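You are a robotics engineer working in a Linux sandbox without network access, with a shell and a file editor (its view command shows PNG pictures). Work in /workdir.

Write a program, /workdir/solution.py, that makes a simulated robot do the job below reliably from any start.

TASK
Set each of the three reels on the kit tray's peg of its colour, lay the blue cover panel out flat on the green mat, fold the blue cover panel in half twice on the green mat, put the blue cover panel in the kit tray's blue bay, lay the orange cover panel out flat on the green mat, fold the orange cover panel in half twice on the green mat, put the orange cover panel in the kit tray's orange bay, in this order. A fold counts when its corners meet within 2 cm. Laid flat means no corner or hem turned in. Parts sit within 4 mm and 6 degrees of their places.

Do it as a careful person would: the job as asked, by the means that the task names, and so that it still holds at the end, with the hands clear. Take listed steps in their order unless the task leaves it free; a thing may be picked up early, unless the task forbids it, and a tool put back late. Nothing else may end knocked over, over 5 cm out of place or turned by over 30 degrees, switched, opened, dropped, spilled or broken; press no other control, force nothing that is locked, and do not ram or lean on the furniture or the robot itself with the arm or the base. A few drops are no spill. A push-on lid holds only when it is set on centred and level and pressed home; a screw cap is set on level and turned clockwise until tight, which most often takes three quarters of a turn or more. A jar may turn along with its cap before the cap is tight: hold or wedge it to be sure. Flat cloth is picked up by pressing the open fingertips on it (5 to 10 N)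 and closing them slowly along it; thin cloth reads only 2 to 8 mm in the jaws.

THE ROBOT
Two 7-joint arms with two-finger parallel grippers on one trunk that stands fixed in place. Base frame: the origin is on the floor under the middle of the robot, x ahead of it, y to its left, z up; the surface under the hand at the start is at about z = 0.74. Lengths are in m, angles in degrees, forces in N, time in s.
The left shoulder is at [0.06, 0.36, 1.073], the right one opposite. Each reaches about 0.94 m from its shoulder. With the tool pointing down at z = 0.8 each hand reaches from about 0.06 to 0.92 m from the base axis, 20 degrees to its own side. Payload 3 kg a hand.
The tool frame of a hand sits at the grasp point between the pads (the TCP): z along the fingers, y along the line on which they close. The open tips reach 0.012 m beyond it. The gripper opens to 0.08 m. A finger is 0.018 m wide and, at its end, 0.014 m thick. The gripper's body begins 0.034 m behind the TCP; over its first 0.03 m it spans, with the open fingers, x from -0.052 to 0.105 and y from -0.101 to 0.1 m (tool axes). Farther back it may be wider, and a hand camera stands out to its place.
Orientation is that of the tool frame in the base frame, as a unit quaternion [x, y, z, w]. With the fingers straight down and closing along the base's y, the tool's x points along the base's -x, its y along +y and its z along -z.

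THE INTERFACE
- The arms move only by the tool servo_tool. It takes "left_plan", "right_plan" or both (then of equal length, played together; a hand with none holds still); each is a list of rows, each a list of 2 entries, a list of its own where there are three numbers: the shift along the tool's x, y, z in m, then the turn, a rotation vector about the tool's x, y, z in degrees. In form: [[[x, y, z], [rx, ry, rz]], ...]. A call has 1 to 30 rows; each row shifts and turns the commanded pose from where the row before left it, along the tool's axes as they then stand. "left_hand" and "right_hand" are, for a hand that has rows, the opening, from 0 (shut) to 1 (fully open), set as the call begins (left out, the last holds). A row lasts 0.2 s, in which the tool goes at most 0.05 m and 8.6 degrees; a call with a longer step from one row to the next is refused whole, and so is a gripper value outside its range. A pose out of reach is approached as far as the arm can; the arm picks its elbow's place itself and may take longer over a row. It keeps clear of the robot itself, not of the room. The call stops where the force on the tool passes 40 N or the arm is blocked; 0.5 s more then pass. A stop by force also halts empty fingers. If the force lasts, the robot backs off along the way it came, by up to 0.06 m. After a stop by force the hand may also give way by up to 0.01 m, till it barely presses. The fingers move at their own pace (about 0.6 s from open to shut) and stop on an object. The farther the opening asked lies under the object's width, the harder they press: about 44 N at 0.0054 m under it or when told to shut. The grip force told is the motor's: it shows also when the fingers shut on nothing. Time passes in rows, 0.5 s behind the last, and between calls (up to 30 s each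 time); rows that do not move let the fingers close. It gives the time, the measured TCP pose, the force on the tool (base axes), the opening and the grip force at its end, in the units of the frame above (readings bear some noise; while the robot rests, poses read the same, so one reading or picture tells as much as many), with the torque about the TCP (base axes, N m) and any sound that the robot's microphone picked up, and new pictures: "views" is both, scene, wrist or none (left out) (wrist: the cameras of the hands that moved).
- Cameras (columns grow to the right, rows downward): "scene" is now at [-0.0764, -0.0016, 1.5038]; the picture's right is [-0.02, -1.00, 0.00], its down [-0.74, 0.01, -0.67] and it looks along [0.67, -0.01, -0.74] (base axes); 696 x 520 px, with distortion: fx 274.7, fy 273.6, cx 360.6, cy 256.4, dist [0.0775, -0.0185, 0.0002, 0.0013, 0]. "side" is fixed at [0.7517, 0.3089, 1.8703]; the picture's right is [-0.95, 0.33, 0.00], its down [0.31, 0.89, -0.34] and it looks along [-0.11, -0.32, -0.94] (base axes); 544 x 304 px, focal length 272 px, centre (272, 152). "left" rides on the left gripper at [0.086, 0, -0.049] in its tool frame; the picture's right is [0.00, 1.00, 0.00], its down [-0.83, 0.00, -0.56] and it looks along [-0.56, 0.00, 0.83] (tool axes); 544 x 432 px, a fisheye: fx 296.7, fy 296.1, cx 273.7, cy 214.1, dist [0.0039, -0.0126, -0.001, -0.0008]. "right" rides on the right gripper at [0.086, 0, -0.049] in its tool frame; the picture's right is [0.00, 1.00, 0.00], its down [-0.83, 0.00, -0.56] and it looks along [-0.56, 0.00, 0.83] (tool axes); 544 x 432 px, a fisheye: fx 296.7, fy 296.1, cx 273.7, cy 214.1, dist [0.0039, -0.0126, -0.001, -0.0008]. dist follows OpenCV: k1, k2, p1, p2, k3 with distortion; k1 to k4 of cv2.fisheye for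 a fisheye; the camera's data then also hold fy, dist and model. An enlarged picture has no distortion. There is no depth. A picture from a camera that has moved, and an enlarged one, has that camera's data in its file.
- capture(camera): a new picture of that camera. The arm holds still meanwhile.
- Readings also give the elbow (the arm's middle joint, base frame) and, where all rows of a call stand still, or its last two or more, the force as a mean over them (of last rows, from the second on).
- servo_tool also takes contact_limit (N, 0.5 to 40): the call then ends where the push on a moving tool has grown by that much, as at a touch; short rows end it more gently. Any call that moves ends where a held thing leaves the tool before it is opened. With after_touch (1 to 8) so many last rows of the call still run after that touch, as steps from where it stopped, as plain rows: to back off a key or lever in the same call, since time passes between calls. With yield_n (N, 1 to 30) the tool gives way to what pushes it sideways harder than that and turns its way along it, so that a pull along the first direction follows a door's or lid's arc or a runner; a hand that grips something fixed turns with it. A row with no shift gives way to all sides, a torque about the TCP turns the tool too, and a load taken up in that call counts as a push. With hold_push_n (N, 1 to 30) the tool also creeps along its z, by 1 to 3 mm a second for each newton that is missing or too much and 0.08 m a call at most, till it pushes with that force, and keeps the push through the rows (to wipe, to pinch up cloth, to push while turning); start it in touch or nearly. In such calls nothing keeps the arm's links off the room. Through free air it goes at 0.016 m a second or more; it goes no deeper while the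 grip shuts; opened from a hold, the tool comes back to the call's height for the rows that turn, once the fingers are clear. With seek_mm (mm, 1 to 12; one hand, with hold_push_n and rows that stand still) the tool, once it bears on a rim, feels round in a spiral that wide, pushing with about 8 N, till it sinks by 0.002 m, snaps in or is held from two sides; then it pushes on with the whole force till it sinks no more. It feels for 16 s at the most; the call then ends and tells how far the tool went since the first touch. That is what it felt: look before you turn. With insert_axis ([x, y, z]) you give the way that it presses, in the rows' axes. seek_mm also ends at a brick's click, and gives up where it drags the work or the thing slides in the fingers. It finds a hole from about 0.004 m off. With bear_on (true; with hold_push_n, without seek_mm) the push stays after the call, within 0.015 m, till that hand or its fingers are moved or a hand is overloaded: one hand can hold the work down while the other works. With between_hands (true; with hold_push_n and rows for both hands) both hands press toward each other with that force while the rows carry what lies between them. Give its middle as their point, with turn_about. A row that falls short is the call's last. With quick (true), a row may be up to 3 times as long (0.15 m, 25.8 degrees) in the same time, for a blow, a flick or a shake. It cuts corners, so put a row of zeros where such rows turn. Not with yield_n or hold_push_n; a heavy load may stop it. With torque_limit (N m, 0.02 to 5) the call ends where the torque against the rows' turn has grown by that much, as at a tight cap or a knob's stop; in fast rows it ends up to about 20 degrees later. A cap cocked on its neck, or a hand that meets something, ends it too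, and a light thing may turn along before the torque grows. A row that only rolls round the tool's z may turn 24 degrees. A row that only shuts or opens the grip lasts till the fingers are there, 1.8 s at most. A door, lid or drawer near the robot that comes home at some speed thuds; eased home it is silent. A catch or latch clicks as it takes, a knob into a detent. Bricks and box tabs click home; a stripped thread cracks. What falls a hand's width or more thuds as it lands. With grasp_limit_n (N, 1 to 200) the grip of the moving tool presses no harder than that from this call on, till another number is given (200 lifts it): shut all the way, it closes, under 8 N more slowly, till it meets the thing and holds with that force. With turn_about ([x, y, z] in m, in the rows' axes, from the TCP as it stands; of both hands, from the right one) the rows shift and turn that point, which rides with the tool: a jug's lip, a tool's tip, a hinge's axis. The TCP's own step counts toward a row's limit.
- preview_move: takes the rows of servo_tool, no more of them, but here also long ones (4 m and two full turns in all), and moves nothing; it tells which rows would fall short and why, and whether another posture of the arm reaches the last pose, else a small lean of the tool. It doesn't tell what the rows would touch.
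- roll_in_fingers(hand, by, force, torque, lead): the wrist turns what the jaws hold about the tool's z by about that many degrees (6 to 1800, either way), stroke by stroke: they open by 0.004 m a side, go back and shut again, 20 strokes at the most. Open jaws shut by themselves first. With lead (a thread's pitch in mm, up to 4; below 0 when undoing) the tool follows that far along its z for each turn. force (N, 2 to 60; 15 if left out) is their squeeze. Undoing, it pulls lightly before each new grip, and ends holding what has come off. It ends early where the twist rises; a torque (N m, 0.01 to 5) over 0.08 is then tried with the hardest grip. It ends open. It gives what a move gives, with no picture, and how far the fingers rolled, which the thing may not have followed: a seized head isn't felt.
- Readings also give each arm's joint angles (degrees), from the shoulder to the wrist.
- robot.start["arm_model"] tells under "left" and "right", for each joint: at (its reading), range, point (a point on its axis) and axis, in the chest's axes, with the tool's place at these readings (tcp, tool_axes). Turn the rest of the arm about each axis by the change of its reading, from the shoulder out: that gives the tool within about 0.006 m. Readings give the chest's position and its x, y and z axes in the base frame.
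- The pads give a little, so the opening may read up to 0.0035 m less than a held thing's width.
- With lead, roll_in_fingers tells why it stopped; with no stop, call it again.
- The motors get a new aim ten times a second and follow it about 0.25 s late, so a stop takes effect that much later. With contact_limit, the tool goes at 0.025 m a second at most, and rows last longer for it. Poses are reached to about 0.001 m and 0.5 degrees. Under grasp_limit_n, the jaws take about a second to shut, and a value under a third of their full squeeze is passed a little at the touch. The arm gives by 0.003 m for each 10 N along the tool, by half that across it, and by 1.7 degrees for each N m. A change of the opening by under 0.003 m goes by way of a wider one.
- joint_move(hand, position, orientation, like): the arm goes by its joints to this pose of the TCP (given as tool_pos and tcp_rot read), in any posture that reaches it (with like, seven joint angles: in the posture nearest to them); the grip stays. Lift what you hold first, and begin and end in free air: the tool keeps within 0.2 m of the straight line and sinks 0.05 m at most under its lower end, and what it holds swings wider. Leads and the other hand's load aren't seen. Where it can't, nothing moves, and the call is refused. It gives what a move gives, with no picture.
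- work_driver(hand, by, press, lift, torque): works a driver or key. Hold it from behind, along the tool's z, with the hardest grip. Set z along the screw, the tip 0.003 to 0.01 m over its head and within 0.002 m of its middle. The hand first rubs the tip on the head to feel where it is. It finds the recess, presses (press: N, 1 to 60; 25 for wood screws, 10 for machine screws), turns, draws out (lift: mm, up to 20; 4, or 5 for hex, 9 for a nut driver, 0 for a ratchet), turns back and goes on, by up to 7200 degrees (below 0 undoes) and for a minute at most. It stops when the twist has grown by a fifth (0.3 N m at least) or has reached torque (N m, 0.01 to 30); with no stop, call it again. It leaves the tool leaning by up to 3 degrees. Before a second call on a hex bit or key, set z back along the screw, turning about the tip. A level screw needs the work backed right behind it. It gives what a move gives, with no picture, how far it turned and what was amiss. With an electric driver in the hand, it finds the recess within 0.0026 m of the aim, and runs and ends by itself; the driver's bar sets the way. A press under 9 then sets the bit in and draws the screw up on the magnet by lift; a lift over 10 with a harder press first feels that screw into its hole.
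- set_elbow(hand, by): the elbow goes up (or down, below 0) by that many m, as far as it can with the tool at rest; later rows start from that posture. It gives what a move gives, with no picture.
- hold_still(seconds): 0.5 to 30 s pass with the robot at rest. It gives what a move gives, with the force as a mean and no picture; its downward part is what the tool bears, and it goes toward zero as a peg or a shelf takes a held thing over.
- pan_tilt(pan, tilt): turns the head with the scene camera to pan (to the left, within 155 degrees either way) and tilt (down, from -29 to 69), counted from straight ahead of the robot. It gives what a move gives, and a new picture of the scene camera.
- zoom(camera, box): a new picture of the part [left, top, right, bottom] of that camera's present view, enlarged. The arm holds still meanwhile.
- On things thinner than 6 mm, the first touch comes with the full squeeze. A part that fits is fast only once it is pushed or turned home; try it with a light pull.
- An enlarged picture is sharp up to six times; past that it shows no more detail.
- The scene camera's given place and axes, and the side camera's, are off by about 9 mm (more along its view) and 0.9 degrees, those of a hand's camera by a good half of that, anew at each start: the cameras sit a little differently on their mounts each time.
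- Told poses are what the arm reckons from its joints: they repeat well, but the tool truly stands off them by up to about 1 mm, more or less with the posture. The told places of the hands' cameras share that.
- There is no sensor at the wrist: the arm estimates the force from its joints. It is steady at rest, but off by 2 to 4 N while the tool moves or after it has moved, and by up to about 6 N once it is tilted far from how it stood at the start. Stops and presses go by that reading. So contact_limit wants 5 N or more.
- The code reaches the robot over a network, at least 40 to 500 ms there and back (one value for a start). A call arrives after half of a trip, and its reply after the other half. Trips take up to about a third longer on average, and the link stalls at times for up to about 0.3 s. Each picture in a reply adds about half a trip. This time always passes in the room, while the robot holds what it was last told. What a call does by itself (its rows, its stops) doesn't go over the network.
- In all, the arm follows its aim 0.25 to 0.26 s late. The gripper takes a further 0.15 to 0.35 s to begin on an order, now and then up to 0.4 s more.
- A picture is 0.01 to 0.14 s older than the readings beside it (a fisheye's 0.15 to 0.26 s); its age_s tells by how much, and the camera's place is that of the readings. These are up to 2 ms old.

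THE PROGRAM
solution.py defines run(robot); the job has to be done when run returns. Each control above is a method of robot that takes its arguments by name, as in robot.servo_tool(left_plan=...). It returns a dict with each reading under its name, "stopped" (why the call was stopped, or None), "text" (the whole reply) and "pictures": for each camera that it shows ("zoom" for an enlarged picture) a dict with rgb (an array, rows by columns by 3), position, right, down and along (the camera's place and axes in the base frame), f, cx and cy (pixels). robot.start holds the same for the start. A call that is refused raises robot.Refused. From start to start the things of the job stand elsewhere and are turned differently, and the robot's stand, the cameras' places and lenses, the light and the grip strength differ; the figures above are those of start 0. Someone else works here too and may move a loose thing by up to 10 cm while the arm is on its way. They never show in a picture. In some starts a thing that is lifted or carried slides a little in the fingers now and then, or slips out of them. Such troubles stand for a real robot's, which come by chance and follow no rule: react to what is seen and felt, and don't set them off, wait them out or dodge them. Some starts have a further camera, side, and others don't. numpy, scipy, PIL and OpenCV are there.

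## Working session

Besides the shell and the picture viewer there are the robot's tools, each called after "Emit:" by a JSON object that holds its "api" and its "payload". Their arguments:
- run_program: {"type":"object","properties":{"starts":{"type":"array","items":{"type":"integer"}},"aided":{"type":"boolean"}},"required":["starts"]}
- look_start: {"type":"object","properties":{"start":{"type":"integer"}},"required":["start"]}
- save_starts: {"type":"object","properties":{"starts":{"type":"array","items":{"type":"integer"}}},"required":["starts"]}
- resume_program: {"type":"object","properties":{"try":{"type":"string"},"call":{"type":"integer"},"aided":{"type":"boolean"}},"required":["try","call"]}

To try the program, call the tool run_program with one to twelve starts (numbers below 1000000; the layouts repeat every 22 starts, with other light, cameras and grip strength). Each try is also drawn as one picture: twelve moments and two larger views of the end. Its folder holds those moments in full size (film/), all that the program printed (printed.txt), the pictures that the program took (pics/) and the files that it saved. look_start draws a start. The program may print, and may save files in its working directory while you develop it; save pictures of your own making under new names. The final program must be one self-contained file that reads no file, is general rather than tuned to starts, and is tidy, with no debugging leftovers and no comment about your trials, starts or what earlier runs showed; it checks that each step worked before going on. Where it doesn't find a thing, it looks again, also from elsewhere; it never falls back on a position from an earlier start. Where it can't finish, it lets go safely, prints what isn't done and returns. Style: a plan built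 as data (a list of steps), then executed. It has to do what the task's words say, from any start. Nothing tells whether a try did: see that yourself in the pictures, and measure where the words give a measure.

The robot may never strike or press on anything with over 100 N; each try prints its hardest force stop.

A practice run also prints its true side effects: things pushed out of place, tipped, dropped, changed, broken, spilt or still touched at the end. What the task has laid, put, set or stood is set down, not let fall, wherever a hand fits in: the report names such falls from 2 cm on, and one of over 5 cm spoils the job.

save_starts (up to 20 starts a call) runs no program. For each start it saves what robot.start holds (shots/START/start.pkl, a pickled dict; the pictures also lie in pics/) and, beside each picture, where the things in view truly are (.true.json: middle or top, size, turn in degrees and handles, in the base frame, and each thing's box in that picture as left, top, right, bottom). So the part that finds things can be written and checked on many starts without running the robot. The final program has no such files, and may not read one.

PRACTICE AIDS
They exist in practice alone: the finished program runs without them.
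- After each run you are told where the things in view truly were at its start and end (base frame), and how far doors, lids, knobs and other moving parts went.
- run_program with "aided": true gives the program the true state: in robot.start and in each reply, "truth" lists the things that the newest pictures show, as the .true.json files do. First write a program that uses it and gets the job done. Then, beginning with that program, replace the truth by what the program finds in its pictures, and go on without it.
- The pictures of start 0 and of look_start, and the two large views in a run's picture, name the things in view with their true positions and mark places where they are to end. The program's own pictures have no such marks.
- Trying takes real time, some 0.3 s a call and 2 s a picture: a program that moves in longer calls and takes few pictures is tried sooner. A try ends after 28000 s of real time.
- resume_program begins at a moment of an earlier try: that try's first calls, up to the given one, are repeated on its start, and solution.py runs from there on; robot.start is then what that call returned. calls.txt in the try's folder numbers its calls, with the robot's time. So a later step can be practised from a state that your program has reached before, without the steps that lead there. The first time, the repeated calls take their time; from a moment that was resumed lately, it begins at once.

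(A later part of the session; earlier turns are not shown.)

```bash
cd /workdir; cat src/b_eyes.py src/c_find.py src/d_bench.py
```

```text
class View:
    """A picture and the geometry of its camera, whose mounting error (shift, turn) is taken out."""

    def __init__(self, picture, error):
        self.picture = picture
        self.told = np.array([picture['right'], picture['down'], picture['along']], float)
        self.place = picture['position'] + error[:3] @ self.told
        self.axes = Rotation.from_rotvec(error[3:]).as_matrix() @ self.told

    def pixels(self, points):
        """Column and row of each point; far outside the picture for those that the lens cannot see."""
        p = self.picture
        x, y, z = np.moveaxis((points - self.place) @ self.axes.T, -1, 0)
        aside = np.hypot(x, y) + 1e-12
        angle = np.arctan2(aside, z)
        k = p.get('dist', np.zeros(5))
        if p.get('model') == 'fisheye':
            gain = angle * np.polyval([*k[3::-1], 1], angle ** 2)
        else:
            slope = np.tan(np.minimum(angle, 1.1))
            gain = slope * np.polyval([k[1], k[0], 1], slope ** 2)
        spots = np.stack([p['cx'] + p['f'] * gain * x / aside, p['cy'] + p.get('fy', p['f']) * gain * y / aside], -1)
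        return np.where(angle[..., None] < 1.05, spots, -1e4)

    def colours(self, points):
        spots = self.pixels(points).astype(np.float32)
        return cv2.remap(self.picture['rgb'], spots[..., 0], spots[..., 1], cv2.INTER_LINEAR).astype(np.float32)

    def onto(self, points, z):
        """Where the lines of sight through these points meet the level z."""
        rays = np.asarray(points) - self.place
        return self.place[:2] + rays[..., :2] * (z - self.place[2]) / rays[..., 2:]


class Chart:
    """A level rectangle of the room as a view shows it, straightened: columns along x, rows along y."""

    def __init__(self, view, low, high, z, grain):
        self.low, self.grain = np.asarray(low, float), grain
        xs, ys = (np.arange(a, b, grain) for a, b in zip(low, high))
        self.xy = np.stack(np.meshgrid(xs, ys), -1)
        self.rgb = view.colours(at_height(self.xy, z))
        self.bright = self.rgb.mean(-1)

    def disc(self, across):
        return cv2.getStructuringElement(cv2.MORPH_ELLIPSE, (2 * round(across / self.grain / 2) + 1,) * 2)

    def mask(self, colour):
        return tinted(self.rgb, colour).astype(np.uint8)

    def opened(self, mask, across):
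        """Without whatever is narrower than that."""
        return cv2.morphologyEx(mask, cv2.MORPH_OPEN, self.disc(across))

    def closed(self, mask, across):
        return cv2.morphologyEx(mask, cv2.MORPH_CLOSE, self.disc(across))

    def outlines(self, mask):
        """The rims of the mask's patches, the largest first."""
        rims = cv2.findContours(mask, cv2.RETR_EXTERNAL, cv2.CHAIN_APPROX_NONE)[0]
        return [self.low + self.grain * rim[:, 0] for rim in sorted(rims, key=cv2.contourArea, reverse=True)]


def tinted(rgb, colour):
    """Which pixels have that colour, in any light."""
    total = rgb.sum(-1)
    if colour == 'black':
        return (total > 0) & (rgb.max(-1) < 75) & (np.ptp(rgb, axis=-1) < 18)
    channel, least = {'orange': (0, 0.22), 'green': (1, 0.065), 'blue': (2, 0.13)}[colour]
    return 1.5 * rgb[..., channel] - 0.5 * total > least * (total + 30)


def find_mat(view, low, high):
    """The mat's middle, from its near, far and right edges; a panel may hide the left one."""
    chart = Chart(view, low, high, MAT_Z, 0.002)
    green = chart.xy[chart.opened(chart.closed(chart.mask('green'), 0.004), 0.008) > 0]
    if len(green) < 2000:
        raise Trouble('the green mat is not to be seen')
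    green = green[np.all(np.abs(green - np.median(green, 0)) < 2 * MAT_HALF, 1)]
    return np.array([(green[:, 0].min() + green[:, 0].max()) / 2, green[:, 1].min() + MAT_HALF[1]])


def grid_marks(view, near):
    """Points on the mat's printed lines: where each seems to be, across which axis its line lies, and how far out."""
    middle = find_mat(view, near - MAT_HALF - 0.06, near + MAT_HALF + 0.06)
    chart = Chart(view, middle - MAT_HALF - 0.01, middle + MAT_HALF + 0.01, MAT_Z, 0.001)
    bare = cv2.erode(chart.closed(chart.mask('green'), 0.005), chart.disc(0.010)) > 0
    marks = []
    for axis in (0, 1):
        blur = lambda wide: cv2.GaussianBlur(chart.bright, (0, 0), sigmaX=(wide, 4)[axis], sigmaY=(4, wide)[axis])
        ridge = (blur(1.0) + 5) / (blur(2.5) + 5) - 1
        before, after = np.roll(ridge, 1, 1 - axis), np.roll(ridge, -1, 1 - axis)
        crest = bare & (ridge > 0.003 + 4 * np.median(np.abs(ridge[bare]))) & (ridge > before) & (ridge >= after)
        crest &= np.indices(ridge.shape)[axis] % 8 == 0
        xy = chart.xy[crest]
        xy[:, axis] += chart.grain * (after - before)[crest] / (2 * (2 * ridge - before - after)[crest])
        lines = middle[axis] + MAT_LINES[axis]
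        nearest = np.abs(xy[:, axis, None] - lines).argmin(1)
        marks += [(*p, axis, MAT_LINES[axis][i]) for p, i in zip(xy, nearest) if abs(p[axis] - lines[i]) < 0.014]
    return np.reshape(marks, (-1, 4))


def calibrate(sightings, mat):
    """The mat's middle and each camera's mounting error, from (camera, picture, grid marks) of several views."""
    cameras = sorted({camera for camera, _, _ in sightings})
    spread = np.tile([0.006] * 3 + [0.012] * 3, len(cameras))

    def misfit(guess):
        errors = dict(zip(cameras, guess[2:].reshape(-1, 6)))
        parts = [guess[2:] / spread * 0.5]
        for camera, picture, marks in sightings:
            view = View(picture, errors[camera])
            rays = (at_height(marks[:, :2], MAT_Z) - picture['position']) @ view.told.T @ view.axes
            off = view.onto(view.place + rays, MAT_Z) - guess[:2]
            parts.append((np.where(marks[:, 2], off[:, 1], off[:, 0]) - marks[:, 3]) / 0.001)
        return np.concatenate(parts)

    guess = np.concatenate([mat, np.zeros_like(spread)])
    for loss in ('soft_l1', 'cauchy'):
        fit = least_squares(misfit, guess, loss=loss, f_scale=0.7, x_scale=0.01)
        guess = fit.x
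    if min(len(marks) for _, _, marks in sightings) < 40 or np.median(np.abs(fit.fun)) > 0.8:
        raise Trouble("the cameras do not agree on the mat's grid")
    return guess[:2], dict(zip(cameras, guess[2:].reshape(-1, 6)))


class Eyes:
    """Takes pictures with the head camera and the hand cameras."""

    def __init__(self, arms):
        self.arms = arms
        self.errors = {camera: np.zeros(6) for camera in ('scene', *HANDS)}
        self.wide = arms.state['pictures']['scene']

    def camera(self, name):
        return View(self.arms.call('capture', camera=name)['pictures'][name], self.errors[name])

    def head(self, low, high):
        """An enlarged picture of that rectangle of the table."""
        spots = View(self.wide, self.errors['scene']).pixels(at_height(np.where(SQUARE > 0, high, low), MAT_Z))
        last = np.array(self.wide['rgb'].shape[1::-1]) - 1
        box = np.clip([spots.min(0) - 4, spots.max(0) + 4], 0, last)
        return View(self.arms.call('zoom', camera='scene', box=box.astype(int).ravel().tolist())['pictures']['zoom'],
                    self.errors['scene'])

    def above(self, hand, xy, height, yaw, pitch=25.0):
        """A picture from straight above a place."""
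        q = pose(xy, MAT_Z + height, yaw, pitch)
        q[:3] -= attitude(q).apply(CAMERA)
        self.arms.alone(hand, q, jaws=0.08)
        return self.camera(hand)

    def calibrate(self, rise):
        """Finds the mat and, on its printed grid, how each camera really sits. Gives the mat's middle."""
        self.arms.park()
        mat = find_mat(self.camera('scene'), (0.2, -0.6), (1.0, 0.6))
        views = [('scene', self.head(mat - 0.22, mat + 0.22))]
        for hand, yaw, back in (('left', -90, 0.04), ('right', 180, 0.05), ('right', 0, 0.05)):
            self.arms.alone(hand, pose(mat - back * towards(yaw), 0.95 + rise, yaw), jaws=0.08)
            views.append((hand, self.camera(hand)))
        sightings = [(camera, view.picture, grid_marks(View(view.picture, np.zeros(6)), mat)) for camera, view in views]
        mat, self.errors = calibrate(sightings, mat)
        return mat


class Tray:
    """The tray's pose. Its x runs along the pegs, its y from the blue bay to the orange one."""

    def __init__(self, middle, yaw):
        self.middle, self.yaw = np.asarray(middle, float), yaw

    def place(self, points):
        return self.middle + turned(points, self.yaw)

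    def local(self, xy):
        return turned(np.asarray(xy) - self.middle, -self.yaw)

    def peg(self, colour):
        return self.place((PEG_AT[colour], 0))

    def corners(self):
        return self.place(TRAY_HALF * SQUARE)

    def walls(self):
        corners = self.corners()
        return np.concatenate([np.linspace(a, b, 28, endpoint=False) for a, b in zip(corners, np.roll(corners, 1, 0))])

    def strip(self):
        """The edges of the raised strip that carries the pegs."""
        return self.place([(x, y) for x in np.linspace(-1, 1, 20) * TRAY_HALF[0] for y in (-0.028, 0.028)])

    def apart(self, other):
        return np.linalg.norm(self.corners() - other.corners(), axis=1).max()

    def gap(self, xy):
        """How far outside the tray's walls a point is."""
        return (np.abs(self.local(xy)) - TRAY_HALF).max(-1)


def bay_marks(view, low, high, rise, grain):
    """The thin blue and orange lines that a view shows, as masks of a chart of the bays' floor."""
    chart = Chart(view, low, high, BAY_Z + rise, grain)
    masks = {colour: chart.mask(colour) for colour in BAY_AT}
    return chart, {colour: mask & ~cv2.dilate(chart.opened(mask, 0.016), chart.disc(0.008)) for colour, mask in masks.items()}


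def search_tray(view, low, high):
    """A rough pose: where the two coloured frames on the bays' floor match best."""
    chart, masks = bay_marks(view, low, high, 0, 0.002)
    masks = {colour: cv2.resize(mask.astype(np.float32), None, fx=1 / 3, fy=1 / 3, interpolation=cv2.INTER_AREA)
             for colour, mask in masks.items()}
    best = (-1, None)
    for yaw in range(0, 360, 3):
        match = 0
        for colour, mask in masks.items():
            frame = np.zeros((81, 81), np.float32)
            corners = turned(BAY_MARK_HALF * SQUARE + (0, BAY_AT[colour]), yaw) / 0.006 + 40
            cv2.polylines(frame, [np.int32(np.round(corners))], True, 1)
            match = match + np.sqrt(np.abs(cv2.filter2D(mask, -1, cv2.blur(frame, (2, 2)), borderType=cv2.BORDER_CONSTANT)))
        _, most, _, spot = cv2.minMaxLoc(match)
        if most > best[0]:
            best = most, Tray(chart.low + 0.006 * np.array(spot), yaw)
    return best[1]


def fit_tray(view, near, rise):
    """The exact pose close to a rough one, or None if the frames are not there."""
    chart, masks = bay_marks(view, near.middle - 0.24, near.middle + 0.24, rise, 0.001)
    xy = np.concatenate([chart.xy[mask > 0][::5] for mask in masks.values()])
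    bays = np.concatenate([np.tile((0, BAY_AT[colour]), (len(chart.xy[mask > 0][::5]), 1)) for colour, mask in masks.items()])
    beyond = lambda guess: np.abs(Tray(guess[:2], guess[2]).local(xy) - bays) - BAY_MARK_HALF
    guess = np.array([*near.middle, near.yaw])
    for band in (0.02, 0.008, 0.005):
        close = np.abs(beyond(guess).max(1)) < band
        sides = beyond(guess)[close].argmax(1)
        if min(np.sum(sides == 0), np.sum(sides == 1)) < 120:
            return None
        guess = least_squares(lambda g: beyond(g)[close].max(1), guess, loss='soft_l1', f_scale=0.003, x_scale=[1, 1, 400]).x
    off = np.abs(beyond(guess).max(1))
    return Tray(guess[:2], guess[2]) if np.sum(off < 0.005) > 0.85 * np.sum(off < 0.015) else None


def reel_shows(view, colour, xy, foot):
    """Whether an upright reel's white top and, unless seen from right above, its coloured side are at that place."""
    radius, height = REELS[colour]
    top = view.colours(at_height(xy + ring(0.66 * radius, 24)[None], foot + height))
    white = top.min(-1)
    if white.min() < 0.55 * np.percentile(top.max(-1), 75) or white.min() < 45:
        return False
    sight = view.place - (*xy, foot + height)
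    if np.hypot(*sight[:2]) < 0.55 * sight[2]:
        return True
    facing = xy + np.array([0.92 * radius * towards(heading(sight) + a) for a in (-25, 0, 25)])
    side = view.colours(np.stack([at_height(facing, foot + share * height) for share in (0.3, 0.45, 0.6)]))
    return tinted(side, colour).mean() > 0.65


def find_reel(view, colour, low, high, foot, others=()):
    """The middle of an upright reel, by the dark bore in its white top, or None. Those at the other places do not count."""
    chart = Chart(view, np.asarray(low) - 0.02, np.asarray(high) + 0.02, foot + REELS[colour][1], 0.001)
    white = cv2.GaussianBlur(chart.rgb.min(-1), (0, 0), 1.5)
    around = np.min([np.roll(white, np.int32(np.round(step)), (0, 1)) for step in ring(11)], 0)
    depth = ((around - white) / (around + 20))[20:-20, 20:-20]
    peaks = np.argwhere((depth > 0.2) & (depth == cv2.dilate(depth, chart.disc(0.02))))
    for row, column in sorted(peaks + 20, key=lambda p: -depth[p[0] - 20, p[1] - 20]):
        patch = np.s_[row - 9:row + 10, column - 9:column + 10]
        dark = np.clip(0.7 * around[row, column] + 0.3 * white[row, column] - white[patch], 0, None) * chart.disc(0.018)
        xy = np.average(chart.xy[patch].reshape(-1, 2), 0, np.minimum(dark, 0.5 * dark.max()).ravel())
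        if reel_shows(view, colour, xy, foot) and all(length(xy - other) > 0.03 for other in others):
            return xy
    return None


def find_lying(view, colour, low, high, tray):
    """The middle and the axis of a reel on its side, by its thread, or None. Exact only when seen from above."""
    radius, height = REELS[colour]
    chart = Chart(view, low, high, MAT_Z + radius, 0.001)
    for rim in chart.outlines(chart.opened(chart.closed(chart.mask(colour), 0.003), 0.012)):
        xy, size, yaw = cv2.minAreaRect(np.float32(rim))
        if 0.016 < min(size) and max(size) < 0.085 and length(xy - tray.peg(colour)) > 0.03:
            return np.array(xy), yaw + 90 * ((size[0] > size[1]) != (height > 2 * radius))
    return None


class Sheet:
    """The outline of a panel, flat or folded, taken as a four-cornered thing turned about as hinted."""

    def __init__(self, rim, hint=0.0):
        self.rim = rim
        self.area = cv2.contourArea(np.float32(rim))
        yaw = wrap(cv2.minAreaRect(np.float32(rim))[2], hint, 90)
        self.corners = rim[np.argmax(turned(rim, -yaw) @ SQUARE.T, 0)]
        self.middle = self.corners.mean(0)
        self.yaw = heading(self.corners[[1, 2]].sum(0) - self.corners[[0, 3]].sum(0))
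        self.size = np.ptp(self.local(rim), axis=0)

    def by_three_corners(self):
        """Does without the near left corner, which the robot's shoulder may hide from the head camera."""
        self.middle, self.yaw = self.corners[[0, 2]].mean(0), heading(self.corners[1] - self.corners[0])
        return self

    def local(self, xy):
        return turned(np.asarray(xy) - self.middle, -self.yaw)

    def inside(self, xy):
        """How far within the outline a point is."""
        return cv2.pointPolygonTest(np.float32(self.rim), tuple(map(float, xy)), True)

    def edge(self, start, direction):
        """Where a line from a point within leaves the outline."""
        local = turned(self.rim - start, -direction)
        return start + local[np.abs(local[:, 1]) < 0.004, 0].max() * towards(direction)

    def is_flat(self):
        """Spread to its full size, with all four corners out."""
        diagonals = np.linalg.norm(self.corners[:2] - self.corners[2:], axis=1)
        return (self.area > 0.965 * PANEL.prod() and diagonals.sum() > 2 * length(PANEL) - 0.014
                and self.size.prod() < 1.2 * PANEL.prod())


def find_sheet(view, colour, low, high, hint=0.0, z=MAT_Z + LAYER):
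    """The largest patch of that colour, or None if it is too small to be a panel."""
    chart = Chart(view, low, high, z, 0.001)
    mask = chart.closed(chart.mask(colour), 0.004)
    rims = chart.outlines(mask & cv2.dilate(chart.opened(mask, 0.014), chart.disc(0.010)))
    return Sheet(rims[0], hint) if rims and cv2.contourArea(np.float32(rims[0])) > 0.008 else None


class Bench:
    """The robot at the table, and what it knows of the things there."""

    def __init__(self, robot):
        self.arms = Arms(robot)
        self.eyes = Eyes(self.arms)
        self.mat = self.table = self.wall = self.handy = self.stack_at = self.tray = self.tray_home = None
        self.reels = {}  # colour: where it stands on the table
        self.mounted, self.stowed = set(), set()
        self.tray_lag = 0.0  # by how many degrees the tray stays behind a turning hand
        self.cloth = None  # the outline of the panel in work, as last seen
        self.picked = {}  # hand: the pose in which it took what it holds
        self.looks = 0

    def find_mat(self):
        if self.looks:
            self.eyes.wide = self.arms.call('pan_tilt', pan=8 * (-1) ** self.looks, tilt=48)['pictures']['scene']
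        self.looks += 1
        self.mat = self.eyes.calibrate(rise=0.03 * (self.looks - 1))
        self.table = self.mat + TABLE_FROM_MAT
        self.wall = at_height(np.linspace(self.table[0], (self.table[1, 0], self.table[0, 1]), 24) - (0, 0.015), 0.9)
        self.handy = np.clip(0, self.mat[1] - 0.05, self.mat[1] + 0.107)  # the y on the mat where both arms work best
        self.stack_at = np.array([self.table[0, 0] - TUNE['stack'], np.clip(self.mat[1] + 0.07, -0.015, 0.11)])  # where the four corners are to meet
        self.arms.middle = self.mat[1]

    def on_mat(self, xy):
        """How far within the mat's edge a point is."""
        return (MAT_HALF - np.abs(np.asarray(xy)[..., :2] - self.mat)).min(-1)

    def floor(self, xy):
        if self.tray.gap(xy[:2]) < 0:
            return BAY_Z + self.rise(self.tray)
        return MAT_Z if self.on_mat(xy) > 0 else TABLE_Z

    def rise(self, tray):
        """By how much the mat lifts the tray."""
        return (MAT_Z - TABLE_Z) * min(1.0, 3 * np.mean(self.on_mat(tray.walls()) > 0))

    def overview(self):
        """Looks over the whole table and finds the tray."""
        self.arms.park()
        view = self.eyes.head(*self.table)
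        if not (self.track_tray(view, 0.3) if self.tray else None):
            self.tray = search_tray(view, *self.table)
            if not self.track_tray(view, 0.3):
                raise Trouble('the tray is not to be seen')
        self.tray_home = self.tray_home or self.tray
        return view

    def track_tray(self, view, within=0.04):
        """Renews the tray's pose: by its two thread reels once they are on, as panels will hide the frames."""
        rise, tray = self.rise(self.tray), None
        if {'blue', 'orange'} <= self.mounted:
            blue, orange = (find_reel(view, colour, self.tray.peg(colour) - within, self.tray.peg(colour) + within, STRIP_Z + rise)
                            for colour in ('blue', 'orange'))
            if blue is not None and orange is not None and abs(length(orange - blue) - 2 * PEG_AT['orange']) < 0.008:
                tray = Tray((blue + orange) / 2, heading(orange - blue))
        tray = tray or fit_tray(view, self.tray, rise)
        self.tray = tray or self.tray
        return tray is not None

    def obstacles(self, without=None, tray=None):
        """The highest points of what stands on the table, and the room's wall at its right end."""
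        tray = tray or self.tray
        points = [at_height(np.concatenate([tray.walls(), tray.strip()]), STRIP_Z + 0.002), self.wall]
        for colour, (radius, height) in REELS.items():
            points.append(at_height(tray.peg(colour) + ring(radius if colour in self.mounted else 0.004), PEG_Z + 0.008))
            if colour in self.reels and colour != without:
                points.append(at_height(self.reels[colour] + ring(radius), MAT_Z + height))
        return np.concatenate(points)

    def let_go(self, hands, jaws=0.08, z=0.86):
        self.arms.wait(hands, 1, jaws=jaws)
        self.picked = {hand: q for hand, q in self.picked.items() if hand not in hands}
        self.arms.lift(hands, z)

    def recover(self):
        """After trouble: sets down what is still held where it was taken, and clears the hands."""
        self.cloth = None
        held = {hand: q for hand, q in self.picked.items() if self.arms.width(hand) > 0.0008}
        if held:
            heights = {hand: max(self.arms.at(hand)[2] - q[2], 0.006) for hand, q in held.items()}
            self.arms.glide({hand: [raised(q, heights[hand]), raised(q, 0.012)] for hand, q in held.items()}, step=0.025)
            self.arms.glide({hand: [raised(q, 0.001)] for hand, q in held.items()}, contact_limit=6)
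        for hand in HANDS:
            if hand in self.picked or self.arms.at(hand)[2] < 0.85:
                self.let_go([hand], jaws=self.arms.width(hand) + 0.02)
```

```bash
cd /workdir; cat src/e_reels.py src/f_tray.py src/z_plan.py; cat dev/hook.py dev/z4.py dev/v.py dev/num.py dev/build.sh dev/ta.sh
```

```text
def spot_reels(bench):
    """Looks the table over for the reels that are not on their pegs yet."""
    view = bench.overview()
    bench.reels = {}
    for colour in REELS.keys() - bench.mounted:
        xy = find_reel(view, colour, *bench.table, TABLE_Z + 0.001)
        if xy is not None:
            bench.reels[colour] = xy
    return view


def grip_depth(colour):
    return 0.16 * REELS[colour][1]


def grasp_reel(bench, hand, colour, grip):
    arms = bench.arms
    if arms.feel(hand, grip):
        raise Trouble(f'the hand met something on its way to the {colour} reel')
    arms.wait([hand], 3, jaws=0, grasp_limit_n=200)
    if not -0.009 < arms.width(hand) - 2 * REELS[colour][0] < 0.005:
        raise Trouble(f'the jaws missed the {colour} reel')
    bench.picked[hand] = arms.at(hand)
    return arms.at(hand)


def take_reel(bench, hand, colour, grip):
    """Hovers, finds the reel anew with the hand's camera and shuts the jaws round its top."""
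    arms, back = bench.arms, -attitude(grip).apply((0, 0, 1))[:2]
    arms.alone(hand, raised(grip, 0.105, 0.08 * back), jaws=0.08)
    xy = find_reel(bench.eyes.camera(hand), colour, grip[:2] - 0.025, grip[:2] + 0.025, bench.floor(grip))
    if xy is None:
        raise Trouble(f'the {colour} reel is no longer where it was')
    grip = pose(xy, *grip[2:])
    arms.go(hand, raised(grip, 0.032, 0.02 * back))
    return grasp_reel(bench, hand, colour, grip)


def free_spot(bench, view, colour, now, fits):
    """A place for a reel, clear of everything else, near where it is now and within the right hand's easy reach."""
    chart = Chart(view, *bench.table, MAT_Z, 0.01)
    cloth = cv2.dilate(chart.opened(chart.mask('blue') | chart.mask('orange'), 0.08), chart.disc(0.10))
    things = bench.obstacles(without=colour)[:, :2]
    spots = chart.xy[6:-6, 6:-6][cloth[6:-6, 6:-6] == 0]
    for xy in sorted(spots, key=lambda xy: length(xy - now) + 10 * max(0, reach('right', xy) - REACH + 0.02)):
        if (reach('right', xy) > 0.4 and abs(bench.on_mat(xy)) > 0.032 and bench.tray.gap(xy) > 0
                and np.linalg.norm(things - xy, axis=1).min() > 0.07 and fits(xy)):
            return xy
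    raise Trouble('there is no free place on the table')


def fetch_reel(bench, view, colour):
    """Brings a far reel nearer, with the fingers stretched out toward it."""
    arms, xy, height = bench.arms, bench.reels[colour], REELS[colour][1]
    hand = 'right' if reach('right', xy) < max(0.86, reach('left', xy)) else 'left'
    out = heading(xy - SHOULDER[hand])
    pitch = float(np.interp(reach(hand, xy), [REACH, 0.83, 0.87, 0.90], [10, 25, 38, 50]))
    things = bench.obstacles(without=colour)
    grip = max((pose(xy, bench.floor(xy) + height - 0.011, out + 180 + aside, pitch) for aside in (0, -12, 12, -24, 24)),
               key=lambda q: min(clearance(q, things), 0.012) - (twist(hand, q) > 150))
    spot = free_spot(bench, view, colour, xy, lambda to: reach(hand, to) < max(REACH, reach(hand, xy) - 0.01)
                     and reach('right', to) < reach('right', xy) - 0.02 and clearance(pose(to, *grip[2:]), things) > 0.008)
    grip = take_reel(bench, hand, colour, grip)
    down = pose(spot, grip[2] + bench.floor(spot) - bench.floor(grip), *grip[3:])
    direct = all(np.linalg.norm(things[:, :2] - q[:2], axis=1).min() > 0.06 and clearance(raised(q, 0.012), things) > 0.01
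                 for q in np.linspace(grip, down, 12))
    over = 0.015 if direct else 0.09
    arms.go(hand, raised(grip, over, -0.015 * towards(out)), raised(down, over), raised(down, 0.012), step=0.03)
    arms.feel(hand, raised(down, -0.001))
    bench.let_go([hand])
    bench.reels[colour] = spot


def stand_reel(bench, view, colour, xy):
    """Takes a reel that lies on its side, tips it up by tilting the hand, and stands it on a free place."""
    arms, (radius, height), things = bench.arms, REELS[colour], bench.obstacles()
    hand = 'right' if reach('right', xy) < max(REACH, reach('left', xy)) else 'left'
    over = SHOULDER[hand] + unit(xy - SHOULDER[hand]) * min(reach(hand, xy), REACH)
    seen = find_lying(bench.eyes.above(hand, over, 0.21, easy_yaw(hand, xy) + 135 * (reach(hand, xy) > 0.6) * -SIDE[hand]),
                      colour, xy - 0.08, xy + 0.08, bench.tray)
    if seen is None:
        raise Trouble(f'the {colour} reel is no longer where it lay')
    xy, axis = seen
    jaws = 2 * radius + 0.018
    grip = max((pose(xy - 0.008 * towards(yaw), bench.floor(xy) + radius + up, yaw, pitch, roll) for yaw, pitch, roll, up in
                itertools.product((axis, axis + 180), (-20, -10), (0, 12, -12, 24, -24), (0.002, 0.008, 0.014, 0.021))),
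               key=lambda q: min(clearance(q, things, jaws), 0.003) - 1e-4 * (q[4] / 2 + abs(q[5]) / 2) - 0.1 * q[2]
               - (twist(hand, q) > 155) - max(0, reach(hand, wrist(q)) - REACH))
    upright = lambda to: pose(to, bench.floor(to) + height / 2 + 0.009, heading(to - SHOULDER[hand]) + 180, 54)
    down = upright(free_spot(bench, view, colour, xy, lambda to: 0.68 < reach(hand, to) < 0.8 and clearance(upright(to), things) > 0.015))
    arms.go(hand, pose(grip, 0.88, *grip[3:]), raised(grip, 0.045), jaws=jaws)
    grip = grasp_reel(bench, hand, colour, grip)
    arms.go(hand, pose(grip, 0.88, *grip[3:]), pose(down, 0.88, down[3]), pose(down, 0.88, *down[3:]), raised(down, 0.02), step=0.03)
    arms.feel(hand, down)
    bench.let_go([hand], z=0.9)


def mount_reel(bench, colour):
    """Takes an upright reel from above and lowers it over its peg."""
    arms, xy, height = bench.arms, bench.reels[colour], REELS[colour][1]
    below = height - grip_depth(colour)
    yaw = wrap(bench.tray.yaw, easy_yaw('right', bench.tray.middle), 180)
    things = bench.obstacles(without=colour)
    grip = max((pose(xy, bench.floor(xy) + below, easy_yaw('right', xy) + turn) for turn in range(-135, 136, 15)),
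               key=lambda q: min(clearance(q, things), 0.02) - 1e-5 * abs(q[3] - yaw))
    grip = take_reel(bench, 'right', colour, grip)
    above = lambda gap: pose(bench.tray.peg(colour), PEG_Z + below + gap, yaw)
    arms.go('right', pose(grip, PEG_Z + below + 0.035, grip[3]), above(0.06), step=0.035)
    if not bench.track_tray(bench.eyes.camera('right')):
        raise Trouble('the tray is no longer where it was')
    arms.go('right', above(0.018))
    seated = above(STRIP_Z - PEG_Z - 0.004)
    for spiral in (6, 10, None):
        arms.feel('right', pose(arms.at('right'), *seated[2:]))
        if arms.at('right')[2] < seated[2] + 0.024:
            break
        if not spiral:
            arms.go('right', above(0.04))
            raise Trouble(f'the {colour} reel does not go over its peg')
        arms.wait(['right'], 3, hold_push_n=8, seek_mm=spiral)
    bench.let_go(['right'], z=0.90)
    view = bench.eyes.camera('right')
    bench.track_tray(view)
    if not reel_shows(view, colour, bench.tray.peg(colour), STRIP_Z + bench.rise(bench.tray)):
        raise Trouble(f'the {colour} reel does not sit on its peg')
    bench.mounted.add(colour)
    del bench.reels[colour]


def search_reel(bench, colour):
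    """Looks for the last loose reel with a hand's camera, behind the tray's walls first. Gives where it lies, unless it stands."""
    places = [bench.tray.place((0, y)) for y in (0.09, -0.09)] + [bench.mat + (x, y) for x in (-0.05, 0.25) for y in (-0.35, 0, 0.35)]
    for xy in places:
        hand = min(HANDS, key=lambda hand: reach(hand, xy))
        over = SHOULDER[hand] + unit(xy - SHOULDER[hand]) * np.clip(reach(hand, xy), 0.45, 0.7)
        view = bench.eyes.above(hand, over, 0.30, heading(over - SHOULDER[hand]) - 90 * SIDE[hand])
        low, high = np.clip([xy - 0.22, xy + 0.22], *bench.table)
        standing = find_reel(view, colour, low, high, MAT_Z, [bench.tray.peg(other) for other in bench.mounted])
        if standing is not None:
            bench.reels[colour] = standing
            return None
        lying = find_lying(view, colour, low, high, bench.tray)
        if lying:
            return lying
    raise Trouble(f'the {colour} reel is not to be seen')


def set_reel(bench):
    """Sets the nearest of the loose reels on its peg. One that has fallen over is stood up first."""
    view = spot_reels(bench)
    for colour in sorted(REELS.keys() - bench.mounted - bench.reels.keys()):
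        lying = find_lying(view, colour, *bench.table, bench.tray) or not bench.reels and search_reel(bench, colour)
        if lying:
            stand_reel(bench, view, colour, lying[0])
            view = spot_reels(bench)
    if not bench.reels:
        raise Trouble('no reel stands on the table')
    colour = min(bench.reels, key=lambda c: reach('right', bench.reels[c]))
    while reach('right', bench.reels[colour]) > REACH:
        fetch_reel(bench, view, colour)
    mount_reel(bench, colour)


class Hold:
    """A hand at an edge of the cloth, steered by the tip of the finger that comes from outside."""

    def __init__(self, edge, inward, yaw, pitch, floor=MAT_Z):
        self.edge, self.inward, self.yaw, self.pitch, self.floor = edge, inward, yaw, pitch, floor

    def pose(self, along, up, lean=0.0, jaws=0.0, aside=0.0):
        side = np.sign(towards(self.yaw + 90) @ towards(self.inward))
        z = self.floor + up + tip_height(self.pitch) - TIP * math.cos(math.radians(self.pitch))
        q = pose(self.edge + turned((along, aside), self.inward), z, self.yaw, self.pitch, -side * lean)
        q[:3] += attitude(q).apply((0, side * jaws / 2, -TIP))
        return q


def side_by_side(middle, inward, floor=MAT_Z):
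    """Both hands' holds along one edge."""
    return {hand: Hold(middle + SIDE[hand] * SPAN / 2 * towards(inward + 90), inward, inward - 90 * SIDE[hand], SPLAY, floor)
            for hand in HANDS}


def bay_hold(bench, tray, colour, flap=0.04, diagonal=-SKEW):
    """Where a hand lets go of a folded panel that it holds that far from the corners, which go to the bay's outer wall."""
    side = np.sign(BAY_AT[colour])
    inward = tray.yaw - 90 * side
    corner = tray.place((0, side * (TRAY_HALF[1] - 0.003))) + turned((0.024, -0.078), inward)
    return Hold(corner + flap * towards(inward + diagonal), inward + diagonal, inward + diagonal + 90, 0, BAY_Z + bench.rise(tray))


def bay_in_reach(bench, tray, colour, margin):
    """Whether the bay is on the tray's far side, where the right hand works freely, but not too far."""
    hold = bay_hold(bench, tray, colour)
    return (abs(wrap(tray.yaw + 90 * np.sign(BAY_AT[colour]))) < 28 - 400 * margin
            and reach('right', wrist(hold.pose(-0.01, 0, 18))) < REACH + 0.02 - margin)


def mat_is_free(bench, tray, margin):
    """Whether the tray leaves room for an open panel, and for the right hand in both folds."""
    things = bench.obstacles(tray=tray)
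    poses = [pose(bench.mat + (0.11, -0.02), 0.757, 180, -8),
             Hold(bench.stack_at, SKEW, SKEW + 90, SPLAY, TABLE_Z).pose(0.21, 0.082, -8),
             side_by_side(np.array([bench.table[0, 0], bench.handy]), 0, TABLE_Z)['right'].pose(-0.02, -0.019, 22, 0.08)]
    return ((np.abs(tray.walls() - bench.mat - PANEL_AT) - PANEL / 2).max(1).min() > 0.012 + margin
            and min(clearance(q, things) for q in poses) > margin)


def tray_stroke(bench, goal, turn, share, spot, out):
    """The tray's poses on its way to the goal, held at that spot of a wall, and how hard that way is.
    It keeps off the room's wall even if it lags, and its low side should neither climb the mat's rim nor twist the grip."""
    start, stages = bench.tray, [bench.tray]
    for s in np.linspace(0, share, 13)[1:]:
        tray = Tray(start.middle + s * (goal.middle - start.middle), start.yaw + s * turn)
        lagging = [tray.place(spot) + turned(TRAY_HALF * SQUARE - spot, tray.yaw - lag * np.clip(s * turn / 4, -22, 22)) for lag in (0, 0.5, 1)]
        tray.middle[1] += max(0, bench.table[0, 1] + 0.004 - np.min(lagging, (0, 1))[1])
        stages.append(tray)
    low = (TRAY_HALF * SQUARE)[np.argsort(SQUARE @ towards(out))[:2]]
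    on_mat = np.array([bench.on_mat(tray.place(np.linspace(*low, 9))).max() > 0 for tray in stages])
    torque = np.mean([turned(stages[-1].place(foot) - stages[-1].place(spot), 90)
                      @ unit(stages[-1].place(foot) - stages[-2].place(foot) + 1e-9) for foot in (*low, -spot)])
    return stages, 4 * np.sum(on_mat[1:] & ~on_mat[:-1]) + 3 * abs(torque) + 5 * (1 - share) + abs(turn) / 400


def best_stroke(bench, goal):
    """By which wall to take the tray, and its poses on the way to the goal, or part of the way if the hand cannot follow."""
    least, options = wrap(goal.yaw - bench.tray.yaw), []
    walls = [((0, np.sign(y) * (TRAY_HALF[1] - 0.0015)), 90 * np.sign(y)) for colour, y in BAY_AT.items() if colour not in bench.stowed]
    walls += [((side * (TRAY_HALF[0] - 0.0015), y), 90 - 90 * side) for side in (1, -1) for y in (-0.165, -0.115, 0.115, 0.165)]
    turns = {least, wrap(least, -125 * np.sign(least)) if abs(least) > 120 else least}
    for share, turn, (spot, out) in itertools.product((1, 0.5), turns, walls):
        stages, cost = tray_stroke(bench, goal, turn, share, np.array(spot), out)
        options += [(cost, stages, spot, out, half) for half in (90, -90)]
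    for _, stages, spot, out, half in sorted(options, key=lambda option: option[0]):
        lead = np.clip(2 * (stages[-1].yaw - stages[0].yaw), -bench.tray_lag, bench.tray_lag) * np.minimum(1, np.arange(13) / 4)
        poses = [pose(tray.place(spot), STRIP_Z - 0.003, tray.yaw + out + half + ahead) for tray, ahead in zip(stages, lead)]
        if all(0.3 < reach('right', q) < REACH and twist('right', q) < 148 for q in poses) and all(
                clearance(q, things[things[:, 2] > 0.78]) > 0.008 for q, things in zip(poses, (bench.obstacles(tray=tray) for tray in stages))):
            return poses, spot, out, half
    raise Trouble('there is no way to move the tray')


def shift_tray(bench, goal):
    """Takes the tray by a wall, lifts that side a little and draws the tray toward the goal."""
    arms = bench.arms
    poses, spot, out, half = best_stroke(bench, goal)
    arms.alone('right', raised(poses[0], 0.16), jaws=0.02)
    bench.track_tray(bench.eyes.camera('right'))
    grip, outside = pose(bench.tray.place(spot), poses[0][2], bench.tray.yaw + out + half), 0.004 * towards(bench.tray.yaw + out)
    arms.go('right', raised(grip, 0.025, outside))
    if arms.feel('right', raised(grip, 0, outside)):
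        raise Trouble("the hand met something at the tray's wall")
    arms.go('right', grip, rest=2, jaws=0, grasp_limit_n=200)
    if not 0.0008 < arms.width('right') < 0.007:
        raise Trouble("the jaws missed the tray's wall")
    arms.glide({'right': [raised(q, 0.007) for q in [grip] + poses[1:]]}, step=0.02, turn=5)
    end = arms.at('right')
    arms.glide({'right': [pose(end, grip[2], end[3])]}, step=0.005)
    bench.let_go(['right'], jaws=arms.width('right') + 0.009)
    yaw = end[3] - out - half
    bench.tray = Tray(end[:2] - turned(spot, yaw), yaw)
    bench.overview()
    bench.tray_lag = min(18.0, abs(wrap(yaw - bench.tray.yaw)))


def place_tray(bench, colour):
    """Unless it suits as it stands, moves the tray to the nearest place that is clear of the mat, with that bay on the far side."""
    suits = lambda tray, margin: bay_in_reach(bench, tray, colour, margin) and mat_is_free(bench, tray, margin)
    facing = -90 * np.sign(BAY_AT[colour])
    bench.overview()
    for _ in range(6):
        if suits(bench.tray, 0.004):
            return
        turns = (*range(-16, 17, 8), np.clip(wrap(bench.tray.yaw - facing), -19, 19))
        places = [Tray(bench.mat + (x, y), facing + turn) for x, y, turn in
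                  itertools.product(np.arange(-0.04, 0.21, 0.01), np.arange(-0.44, -0.15, 0.01), turns)]
        places = sorted((tray for tray in places if np.all(tray.corners() > np.maximum(bench.table[0] + (-0.04, 0.004), (0.26, -1)))),
                        key=bench.tray.apart)
        goal = next((tray for tray in places if suits(tray, 0.018)), None)
        if goal is None:
            break
        shift_tray(bench, goal)
    raise Trouble('the tray does not stand where it is needed')


def return_tray(bench):
    bench.overview()
    for _ in range(4):
        if bench.tray.apart(bench.tray_home) > 0.03:
            shift_tray(bench, bench.tray_home)
    if bench.tray.apart(bench.tray_home) > 0.045:
        raise Trouble('the tray is not back in its place')


def make_plan():
    """The job as a list of steps: what is to be done, by which function, with which arguments."""
    plan = [('find the mat', Bench.find_mat, ())]
    plan += [(f'set reel {number} of {len(REELS)} on its peg', set_reel, ()) for number in range(1, len(REELS) + 1)]
    for colour in ('blue', 'orange'):
        plan += [(f'make room for the {colour} panel', place_tray, (colour,)),
                 (f'lay the {colour} panel out flat on the mat', lay_flat, (colour,)),
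                 (f'fold the {colour} panel in half', fold_once, (colour,)),
                 (f'fold the {colour} panel in half again', fold_again, (colour,)),
                 (f'have the {colour} bay within reach', place_tray, (colour,)),
                 (f'put the {colour} panel in its bay', stow, (colour,)),
                 (f'see the {colour} panel lie folded in its bay', check_bay, (colour,))]
    return plan + [('put the tray back', return_tray, ())]


def carry_out(bench, name, action, arguments, attempts=6):
    for _ in range(attempts):
        try:
            action(bench, *arguments)
            return True
        except Trouble as trouble:
            print(f'{name}: {trouble}')
            bench.recover()
    return False


def run(robot):
    bench = Bench(robot)
    plan = make_plan()
    for number, step in enumerate(plan):
        if not carry_out(bench, *step):
            print('Not done:', '; '.join(name for name, _, _ in plan[number:]))
            break
    else:
        print('The job is done.')
    carry_out(bench, 'clear the hands', lambda b: b.arms.park(), (), 2)


# ---------------- dev hook ----------------
import pickle as _pk, sys as _sys, time as _time
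TR={}; LOG=[]; DEV=dict(colour='blue',n=0,t0=_time.time(),bench=None,f=open('trace.txt','w'))
def trace(*a): print(f"[{DEV['n']} t{DEV['bench'].arms.state['time_s']:.0f} w{_time.time()-DEV['t0']:.0f}]",*a,file=DEV['f'],flush=True)
def mm(v): return ','.join(f'{x*1000:.0f}' for x in np.ravel(v))
_call=Arms.call
def _call2(self,control,**k):
    try: r=_call(self,control,**k)
    except Trouble as e: trace('REFUSED',control,k.get('hand'),str(e)[-60:]); raise
    DEV['n']+=1
    if control=='servo_tool': DEV['text']=r.get('text','')
    for t in r.get('truth') or []: TR[t['name']]=t
    if DEV['bench'] and DEV['bench'].mat is not None and 'right_elbow' in r:
        DEV['ew']=min(DEV.get('ew',9),r['right_elbow'][1]-DEV['bench'].mat[1]+0.62); DEV['ez']=min(DEV.get('ez',9),r['right_elbow'][2])
    if control=='joint_move': trace('jm',k['hand'][0],np.round(r[k['hand']+'_joint angles']).astype(int).tolist(),r[k['hand']+'_elbow'],'err',mm(np.array(k['position'])-r[k['hand']+'_tool_pos']))
    if control=='set_elbow': trace('elbow',k['hand'],f"{k['by']:.2f}",r[k['hand']+'_elbow'])
    who=[f.f_code.co_name for f,_ in __import__('traceback').walk_stack(_sys._getframe())]
    why=[w for w in who if w[0] not in '_<' and w not in('wrapped','call','play','glide','move','go','wait','both')][:3]
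    who=[w for w in who if w not in('wrapped','call','play','glide','move','go','wait','_call2','camera','head','above','<lambda>','<genexpr>')][:3]
    if r.get('stopped') and 'feel' not in why: trace('STOP',why[0],r['stopped'][11:80],hands())
    elif 'short' in r.get('text','') : trace('SHORT',why[0],r['text'][max(0,r['text'].index('short')-80):][:200].replace(chr(10),' '))
    if 'hold_push_n' in k and 'slide' in why: trace('slid',hands())
    if control in('capture','zoom'):
        p=dict(list(r['pictures'].values())[0]); f=f"my_{DEV['n']:03d}_{who[0]}.png"; cv2.imwrite(f,p.pop('rgb')[...,::-1]); b=DEV['bench']
        LOG.append(dict(n=DEV['n'],tag=who,file=f,cam=k['camera'],pic=p,truth=r.get('truth'),errors=b.eyes.errors,mat=b.mat,state={k:v for k,v in self.state.items() if k.endswith(('_pos','_rot','_width'))}))
        _pk.dump(LOG,open('log.pkl','wb'))
    return r
Arms.call=_call2
_init=Bench.__init__
def _init2(self,robot): _init(self,robot); DEV['bench']=self
Bench.__init__=_init2
def own(colour):
    t=TR.get(colour+' cover panel'); return (np.array(t['own_corners']),t) if t else (None,None)
def state(colour,yaw=0):
    C,t=own(colour)
    if C is None: return ''
    b=DEV['bench']; D=np.linalg.norm(C[:,None]-C[None],axis=2); top=f"top{t['top_z']*1000-742:.0f}"
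    if D.max()<0.09:
        m=C.mean(0); return f"Q MAX {D.max()*1000:.0f} "+' '.join(mm([*turned(c[:2]-m[:2],-yaw),c[2]-0.742]) for c in C)+' '+top
    if D[0,1]<0.07 and D[2,3]<0.07:
        if colour=='orange': C=C[[2,3,0,1]]
        u=heading(C[2]-C[1]); return f"H near {mm(turned((C[0]-C[1])[:2],-u))} far {mm(turned((C[3]-C[2])[:2],-u))} ang {u:.1f} {top}"
    return f"F open {t['lies_open']} "+' '.join(mm(c-[*b.mat,0.742]) for c in C)+f" {top}"
def after(name,fn,owner=None):
    old=getattr(owner,name) if owner else globals()[name]
    def wrapped(*a,**k):
        try: r=old(*a,**k)
        except Trouble as e: trace(name,'TROUBLE',e,hands()); raise
        fn(r,*a,**k); return r
    setattr(owner,name,wrapped) if owner else globals().__setitem__(name,wrapped)
def sh(s): b=DEV['bench']; return f"@{mm(s.middle-b.mat)} yaw {s.yaw:.1f} size {mm(s.size)} area {s.area/PANEL.prod():.3f}"
def hands(): a=DEV['bench'].arms; return ' '.join(f"{h[0]}:{mm(a.at(h)[:3]-[*DEV['bench'].mat,.742])} y{a.at(h)[3]:.0f} r{reach(h,a.at(h)):.2f} F{a.push(h):.0f} w{a.width(h)*1000:.1f}" for h in HANDS if a.at(h)[2]<0.9)
after('see_panel',lambda r,b,c,*a,**k: trace('see',c,sh(r),'diag',mm(np.linalg.norm(r.corners[:2]-r.corners[2:],axis=1)),'|',state(c)))
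def _above(r,b,c,xy,hint):
    trace('above',c,sh(r),'|',state(c,r.yaw if hint==0 else hint))
after("see_from_above",_above)
after('press',lambda r,*a,**k: trace('press',hands(),'j6',[round(DEV['bench'].arms.state[h+'_joint angles'][5]) for h in a[1]]))
after('pinch',lambda r,*a,**k: trace('pinch',hands()))
def rel(colour,o,yaw):
    C,t=own(colour); return '' if C is None else ' '.join(mm([*turned(c[:2]-o[:2],-yaw),c[2]-.742]) for c in C)
after('lift_corner',lambda r,*a: trace('lifted'))
after('slide',lambda r,b,s,g,t,*a,**k: trace('slide',r,'to',mm(g-b.mat),f'{t:.0f}'))
after('take_reel',lambda r,b,h,c,g: trace('take',c,hands()))
after('mount_reel',lambda r,b,c: trace('mounted',c))
after('shift_tray',lambda r,b,g: trace('tray',mm(b.tray.middle-b.mat),f'{b.tray.yaw:.0f} goal',mm(g.middle-b.mat),f'{g.yaw:.0f}'))
after('best_stroke',lambda r,b,g: trace('stroke',mm(r[1]),f'turn {r[0][-1][3]-r[0][0][3]:.0f} lag {b.tray_lag:.0f}'))
def _done(r,b,name,*a): trace('==',name,r,f"elbow-wall {DEV.pop('ew',0):.2f} elbowz {DEV.pop('ez',0):.2f}")
after('carry_out',_done)

_move=Arms.move
def _move2(self,goals,**k):
    try: _move(self,goals,**k)
    except Trouble as e: trace('MOVE',e,hands(),DEV['text'][:420].replace(chr(10),' '),[(self.state[h+'_joint angles'],self.state[h+'_elbow']) for h in goals]); raise
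Arms.move=_move2


def tell(*a): trace('>>',*a)
def corners(o,yaw):
    C,t=own(DEV['colour']); C=C[[2,3,0,1]] if DEV['colour']=='orange' else C
    D=np.linalg.norm(C[:,None]-C[None],axis=2).max()
    return (f'M{D*1000:.0f} ' if D<.15 else '')+' '.join(mm([*turned(c[:2]-o[:2],-yaw),c[2]-.742]) for c in C)+f" top{t['top_z']*1000-742:.0f} o{t['lies_open']}"
after('see_tip',lambda r,b,c,aim: tell('flat',corners(aim,SKEW),'seen',mm(turned(r-aim,-SKEW))))
def shut_on(bench,holds,spot,jaws):
    o=np.array([bench.table[0,0],bench.mat[1]]); edge=abs(list(holds.values())[0].inward)<1
    if edge and DEV.get('more') and len(holds)==1: bench.eyes.camera('right'); tell('open',corners(o,0))
    _shut(bench,holds,spot,jaws)
    if edge: bench.eyes.camera('right'); tell('shut',corners(o,0),'w',*[f'{bench.arms.width(h)*1000:.1f}' for h in holds])
def _ab(r,b,c,xy,hint):
    if hint==SKEW: tell('fold2',corners(b.stack_at,SKEW),'seen',mm(turned(nearest_tip(r)-b.stack_at,-SKEW)),f'{r.yaw:.0f}',mm(r.size))
    elif hint==0: tell('fold1',state(c))
    else:
        inward=b.tray.yaw-90*np.sign(BAY_AT[c]); m=b.tray.place((0,BAY_AT[c]))
        tell('stowed',corners(m,inward),'seen',mm(turned(r.middle-m,-inward)),f'{wrap(r.yaw-inward,0,180):.0f}',mm(r.size),f'{r.area/PANEL.prod():.2f}')
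after('see_from_above',_ab)
_rel=release_hem
def release_hem(bench,holds,jaws):
    _rel(bench,holds,jaws)
_re=Arms.raise_elbow
def _re2(self,hand,by):
    p,e=self.at(hand),np.array(self.state[hand+'_elbow']); _re(self,hand,by)
Arms.raise_elbow=_re2
def run(robot):
    bench=Bench(robot); N=DEV['N']=number(robot); DEV['more']=MORE
    TUNE.update(VARIANTS[(ORDER.index(N) if N in ORDER else 0)%len(VARIANTS)]); tell('VARIANT',VARIANTS[(ORDER.index(N) if N in ORDER else 0)%len(VARIANTS)])
    for name,action,args in make_plan()[:STEPS]:
        if args: DEV['colour']=args[0]
        if not carry_out(bench,name,action,args,2 if action in(fold_again,stow) else 1 if action is check_bay else 3) and 'reel' not in name and action is not check_bay: break
    try: bench.arms.park()
    except Trouble: pass
    bench.eyes.head(*bench.table)

_ch=Chart.mask
def _ch2(self,colour):
    m=_ch(self,colour)
    if m.size<600: tell('left behind',f'{m.mean():.2f}')
    return m
Chart.mask=_ch2
after('untuck',lambda r,*a: tell('untuck'))
ORDER=[0,1,2,3,4,6,9,11,15,16,18,19]; STEPS=99; MORE=True
VARIANTS=[dict(stack=.012),dict(stack=.006)]


START = {0.4726: 0, 0.5902: 1, 0.4973: 2, 0.604: 3, 0.4666: 4, 0.6206: 5, 0.5028: 6, 0.6357: 7, 0.4763: 8, 0.6134: 9, 0.6061: 10, 0.5906: 11, 0.6506: 12, 0.5061: 13, 0.5463: 14, 0.5122: 15, 0.5319: 16, 0.507: 17, 0.6659: 18, 0.591: 19, 0.5177: 20, 0.5416: 21, 0.5139: 22, 0.4993: 23, 0.6409: 40, 0.5927: 62, 0.5776: 84, 0.5211: 106, 0.5643: 128, 0.5245: 150, 0.6151: 172, 0.6556: 194, 0.5004: 216, 0.5286: 238, 0.554: 260}
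def number(robot): return START.get(robot.start['left_tool_pos'][0],0)
def joints(): a=DEV['bench'].arms; return ' '.join(f"{h[0]}{np.round(a.state[h+'_joint angles']).astype(int).tolist()}".replace(' ','') for h in HANDS)
def shot(bench,hands_,tag):
    for hd in hands_: bench.eyes.camera(hd)
    tell(tag,hands(),'|',rel(DEV['colour'],np.array([bench.table[0,0],bench.mat[1]]),0))
_shut=shut_on
def shut_on(bench,holds,spot,jaws):
    if len(holds)==2: tell('risen',joints())
    _shut(bench,holds,spot,jaws)
    if len(holds)==2: shot(bench,['right'],'shut')
_pinch=pinch
def pinch(bench,touches,*a):
    before=own(DEV['colour'])[0]; _pinch(bench,touches,*a)
    bench.eyes.camera('left'); C,t=own(DEV['colour'])
    tell('gather',' '.join(mm(d[:2]) for d in C-before),'top',mm(t['top_z']-.742))
after('take_hem',lambda r,b,h,o: tell('overhangs',mm(list(o.values()))))
#!/bin/bash
# build.sh [extra dev files...]   (none: the final program)
cd /workdir; cat src/[a-z]_*.py "$@" > solution.py; python3 -m py_compile solution.py && python3 -m pyflakes solution.py 2>/dev/null | head; wc -l solution.py
#!/bin/bash
# ta.sh run pattern [width]: trace lines of all starts of a run
cd /workdir; for f in $(ls -v runs/${1}_start*/trace.txt); do echo "== $(dirname $f | sed 's/.*start//')"; grep -E "$2" $f | sed -E 's/^\[[0-9]+ t[0-9]+ w[0-9]+\] (>> )?//; s/ y-?[0-9]+ r0/ r0/g; s/above (blue|orange) @[^|]*\|//' | cut -c1-${3:-170}; done
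```

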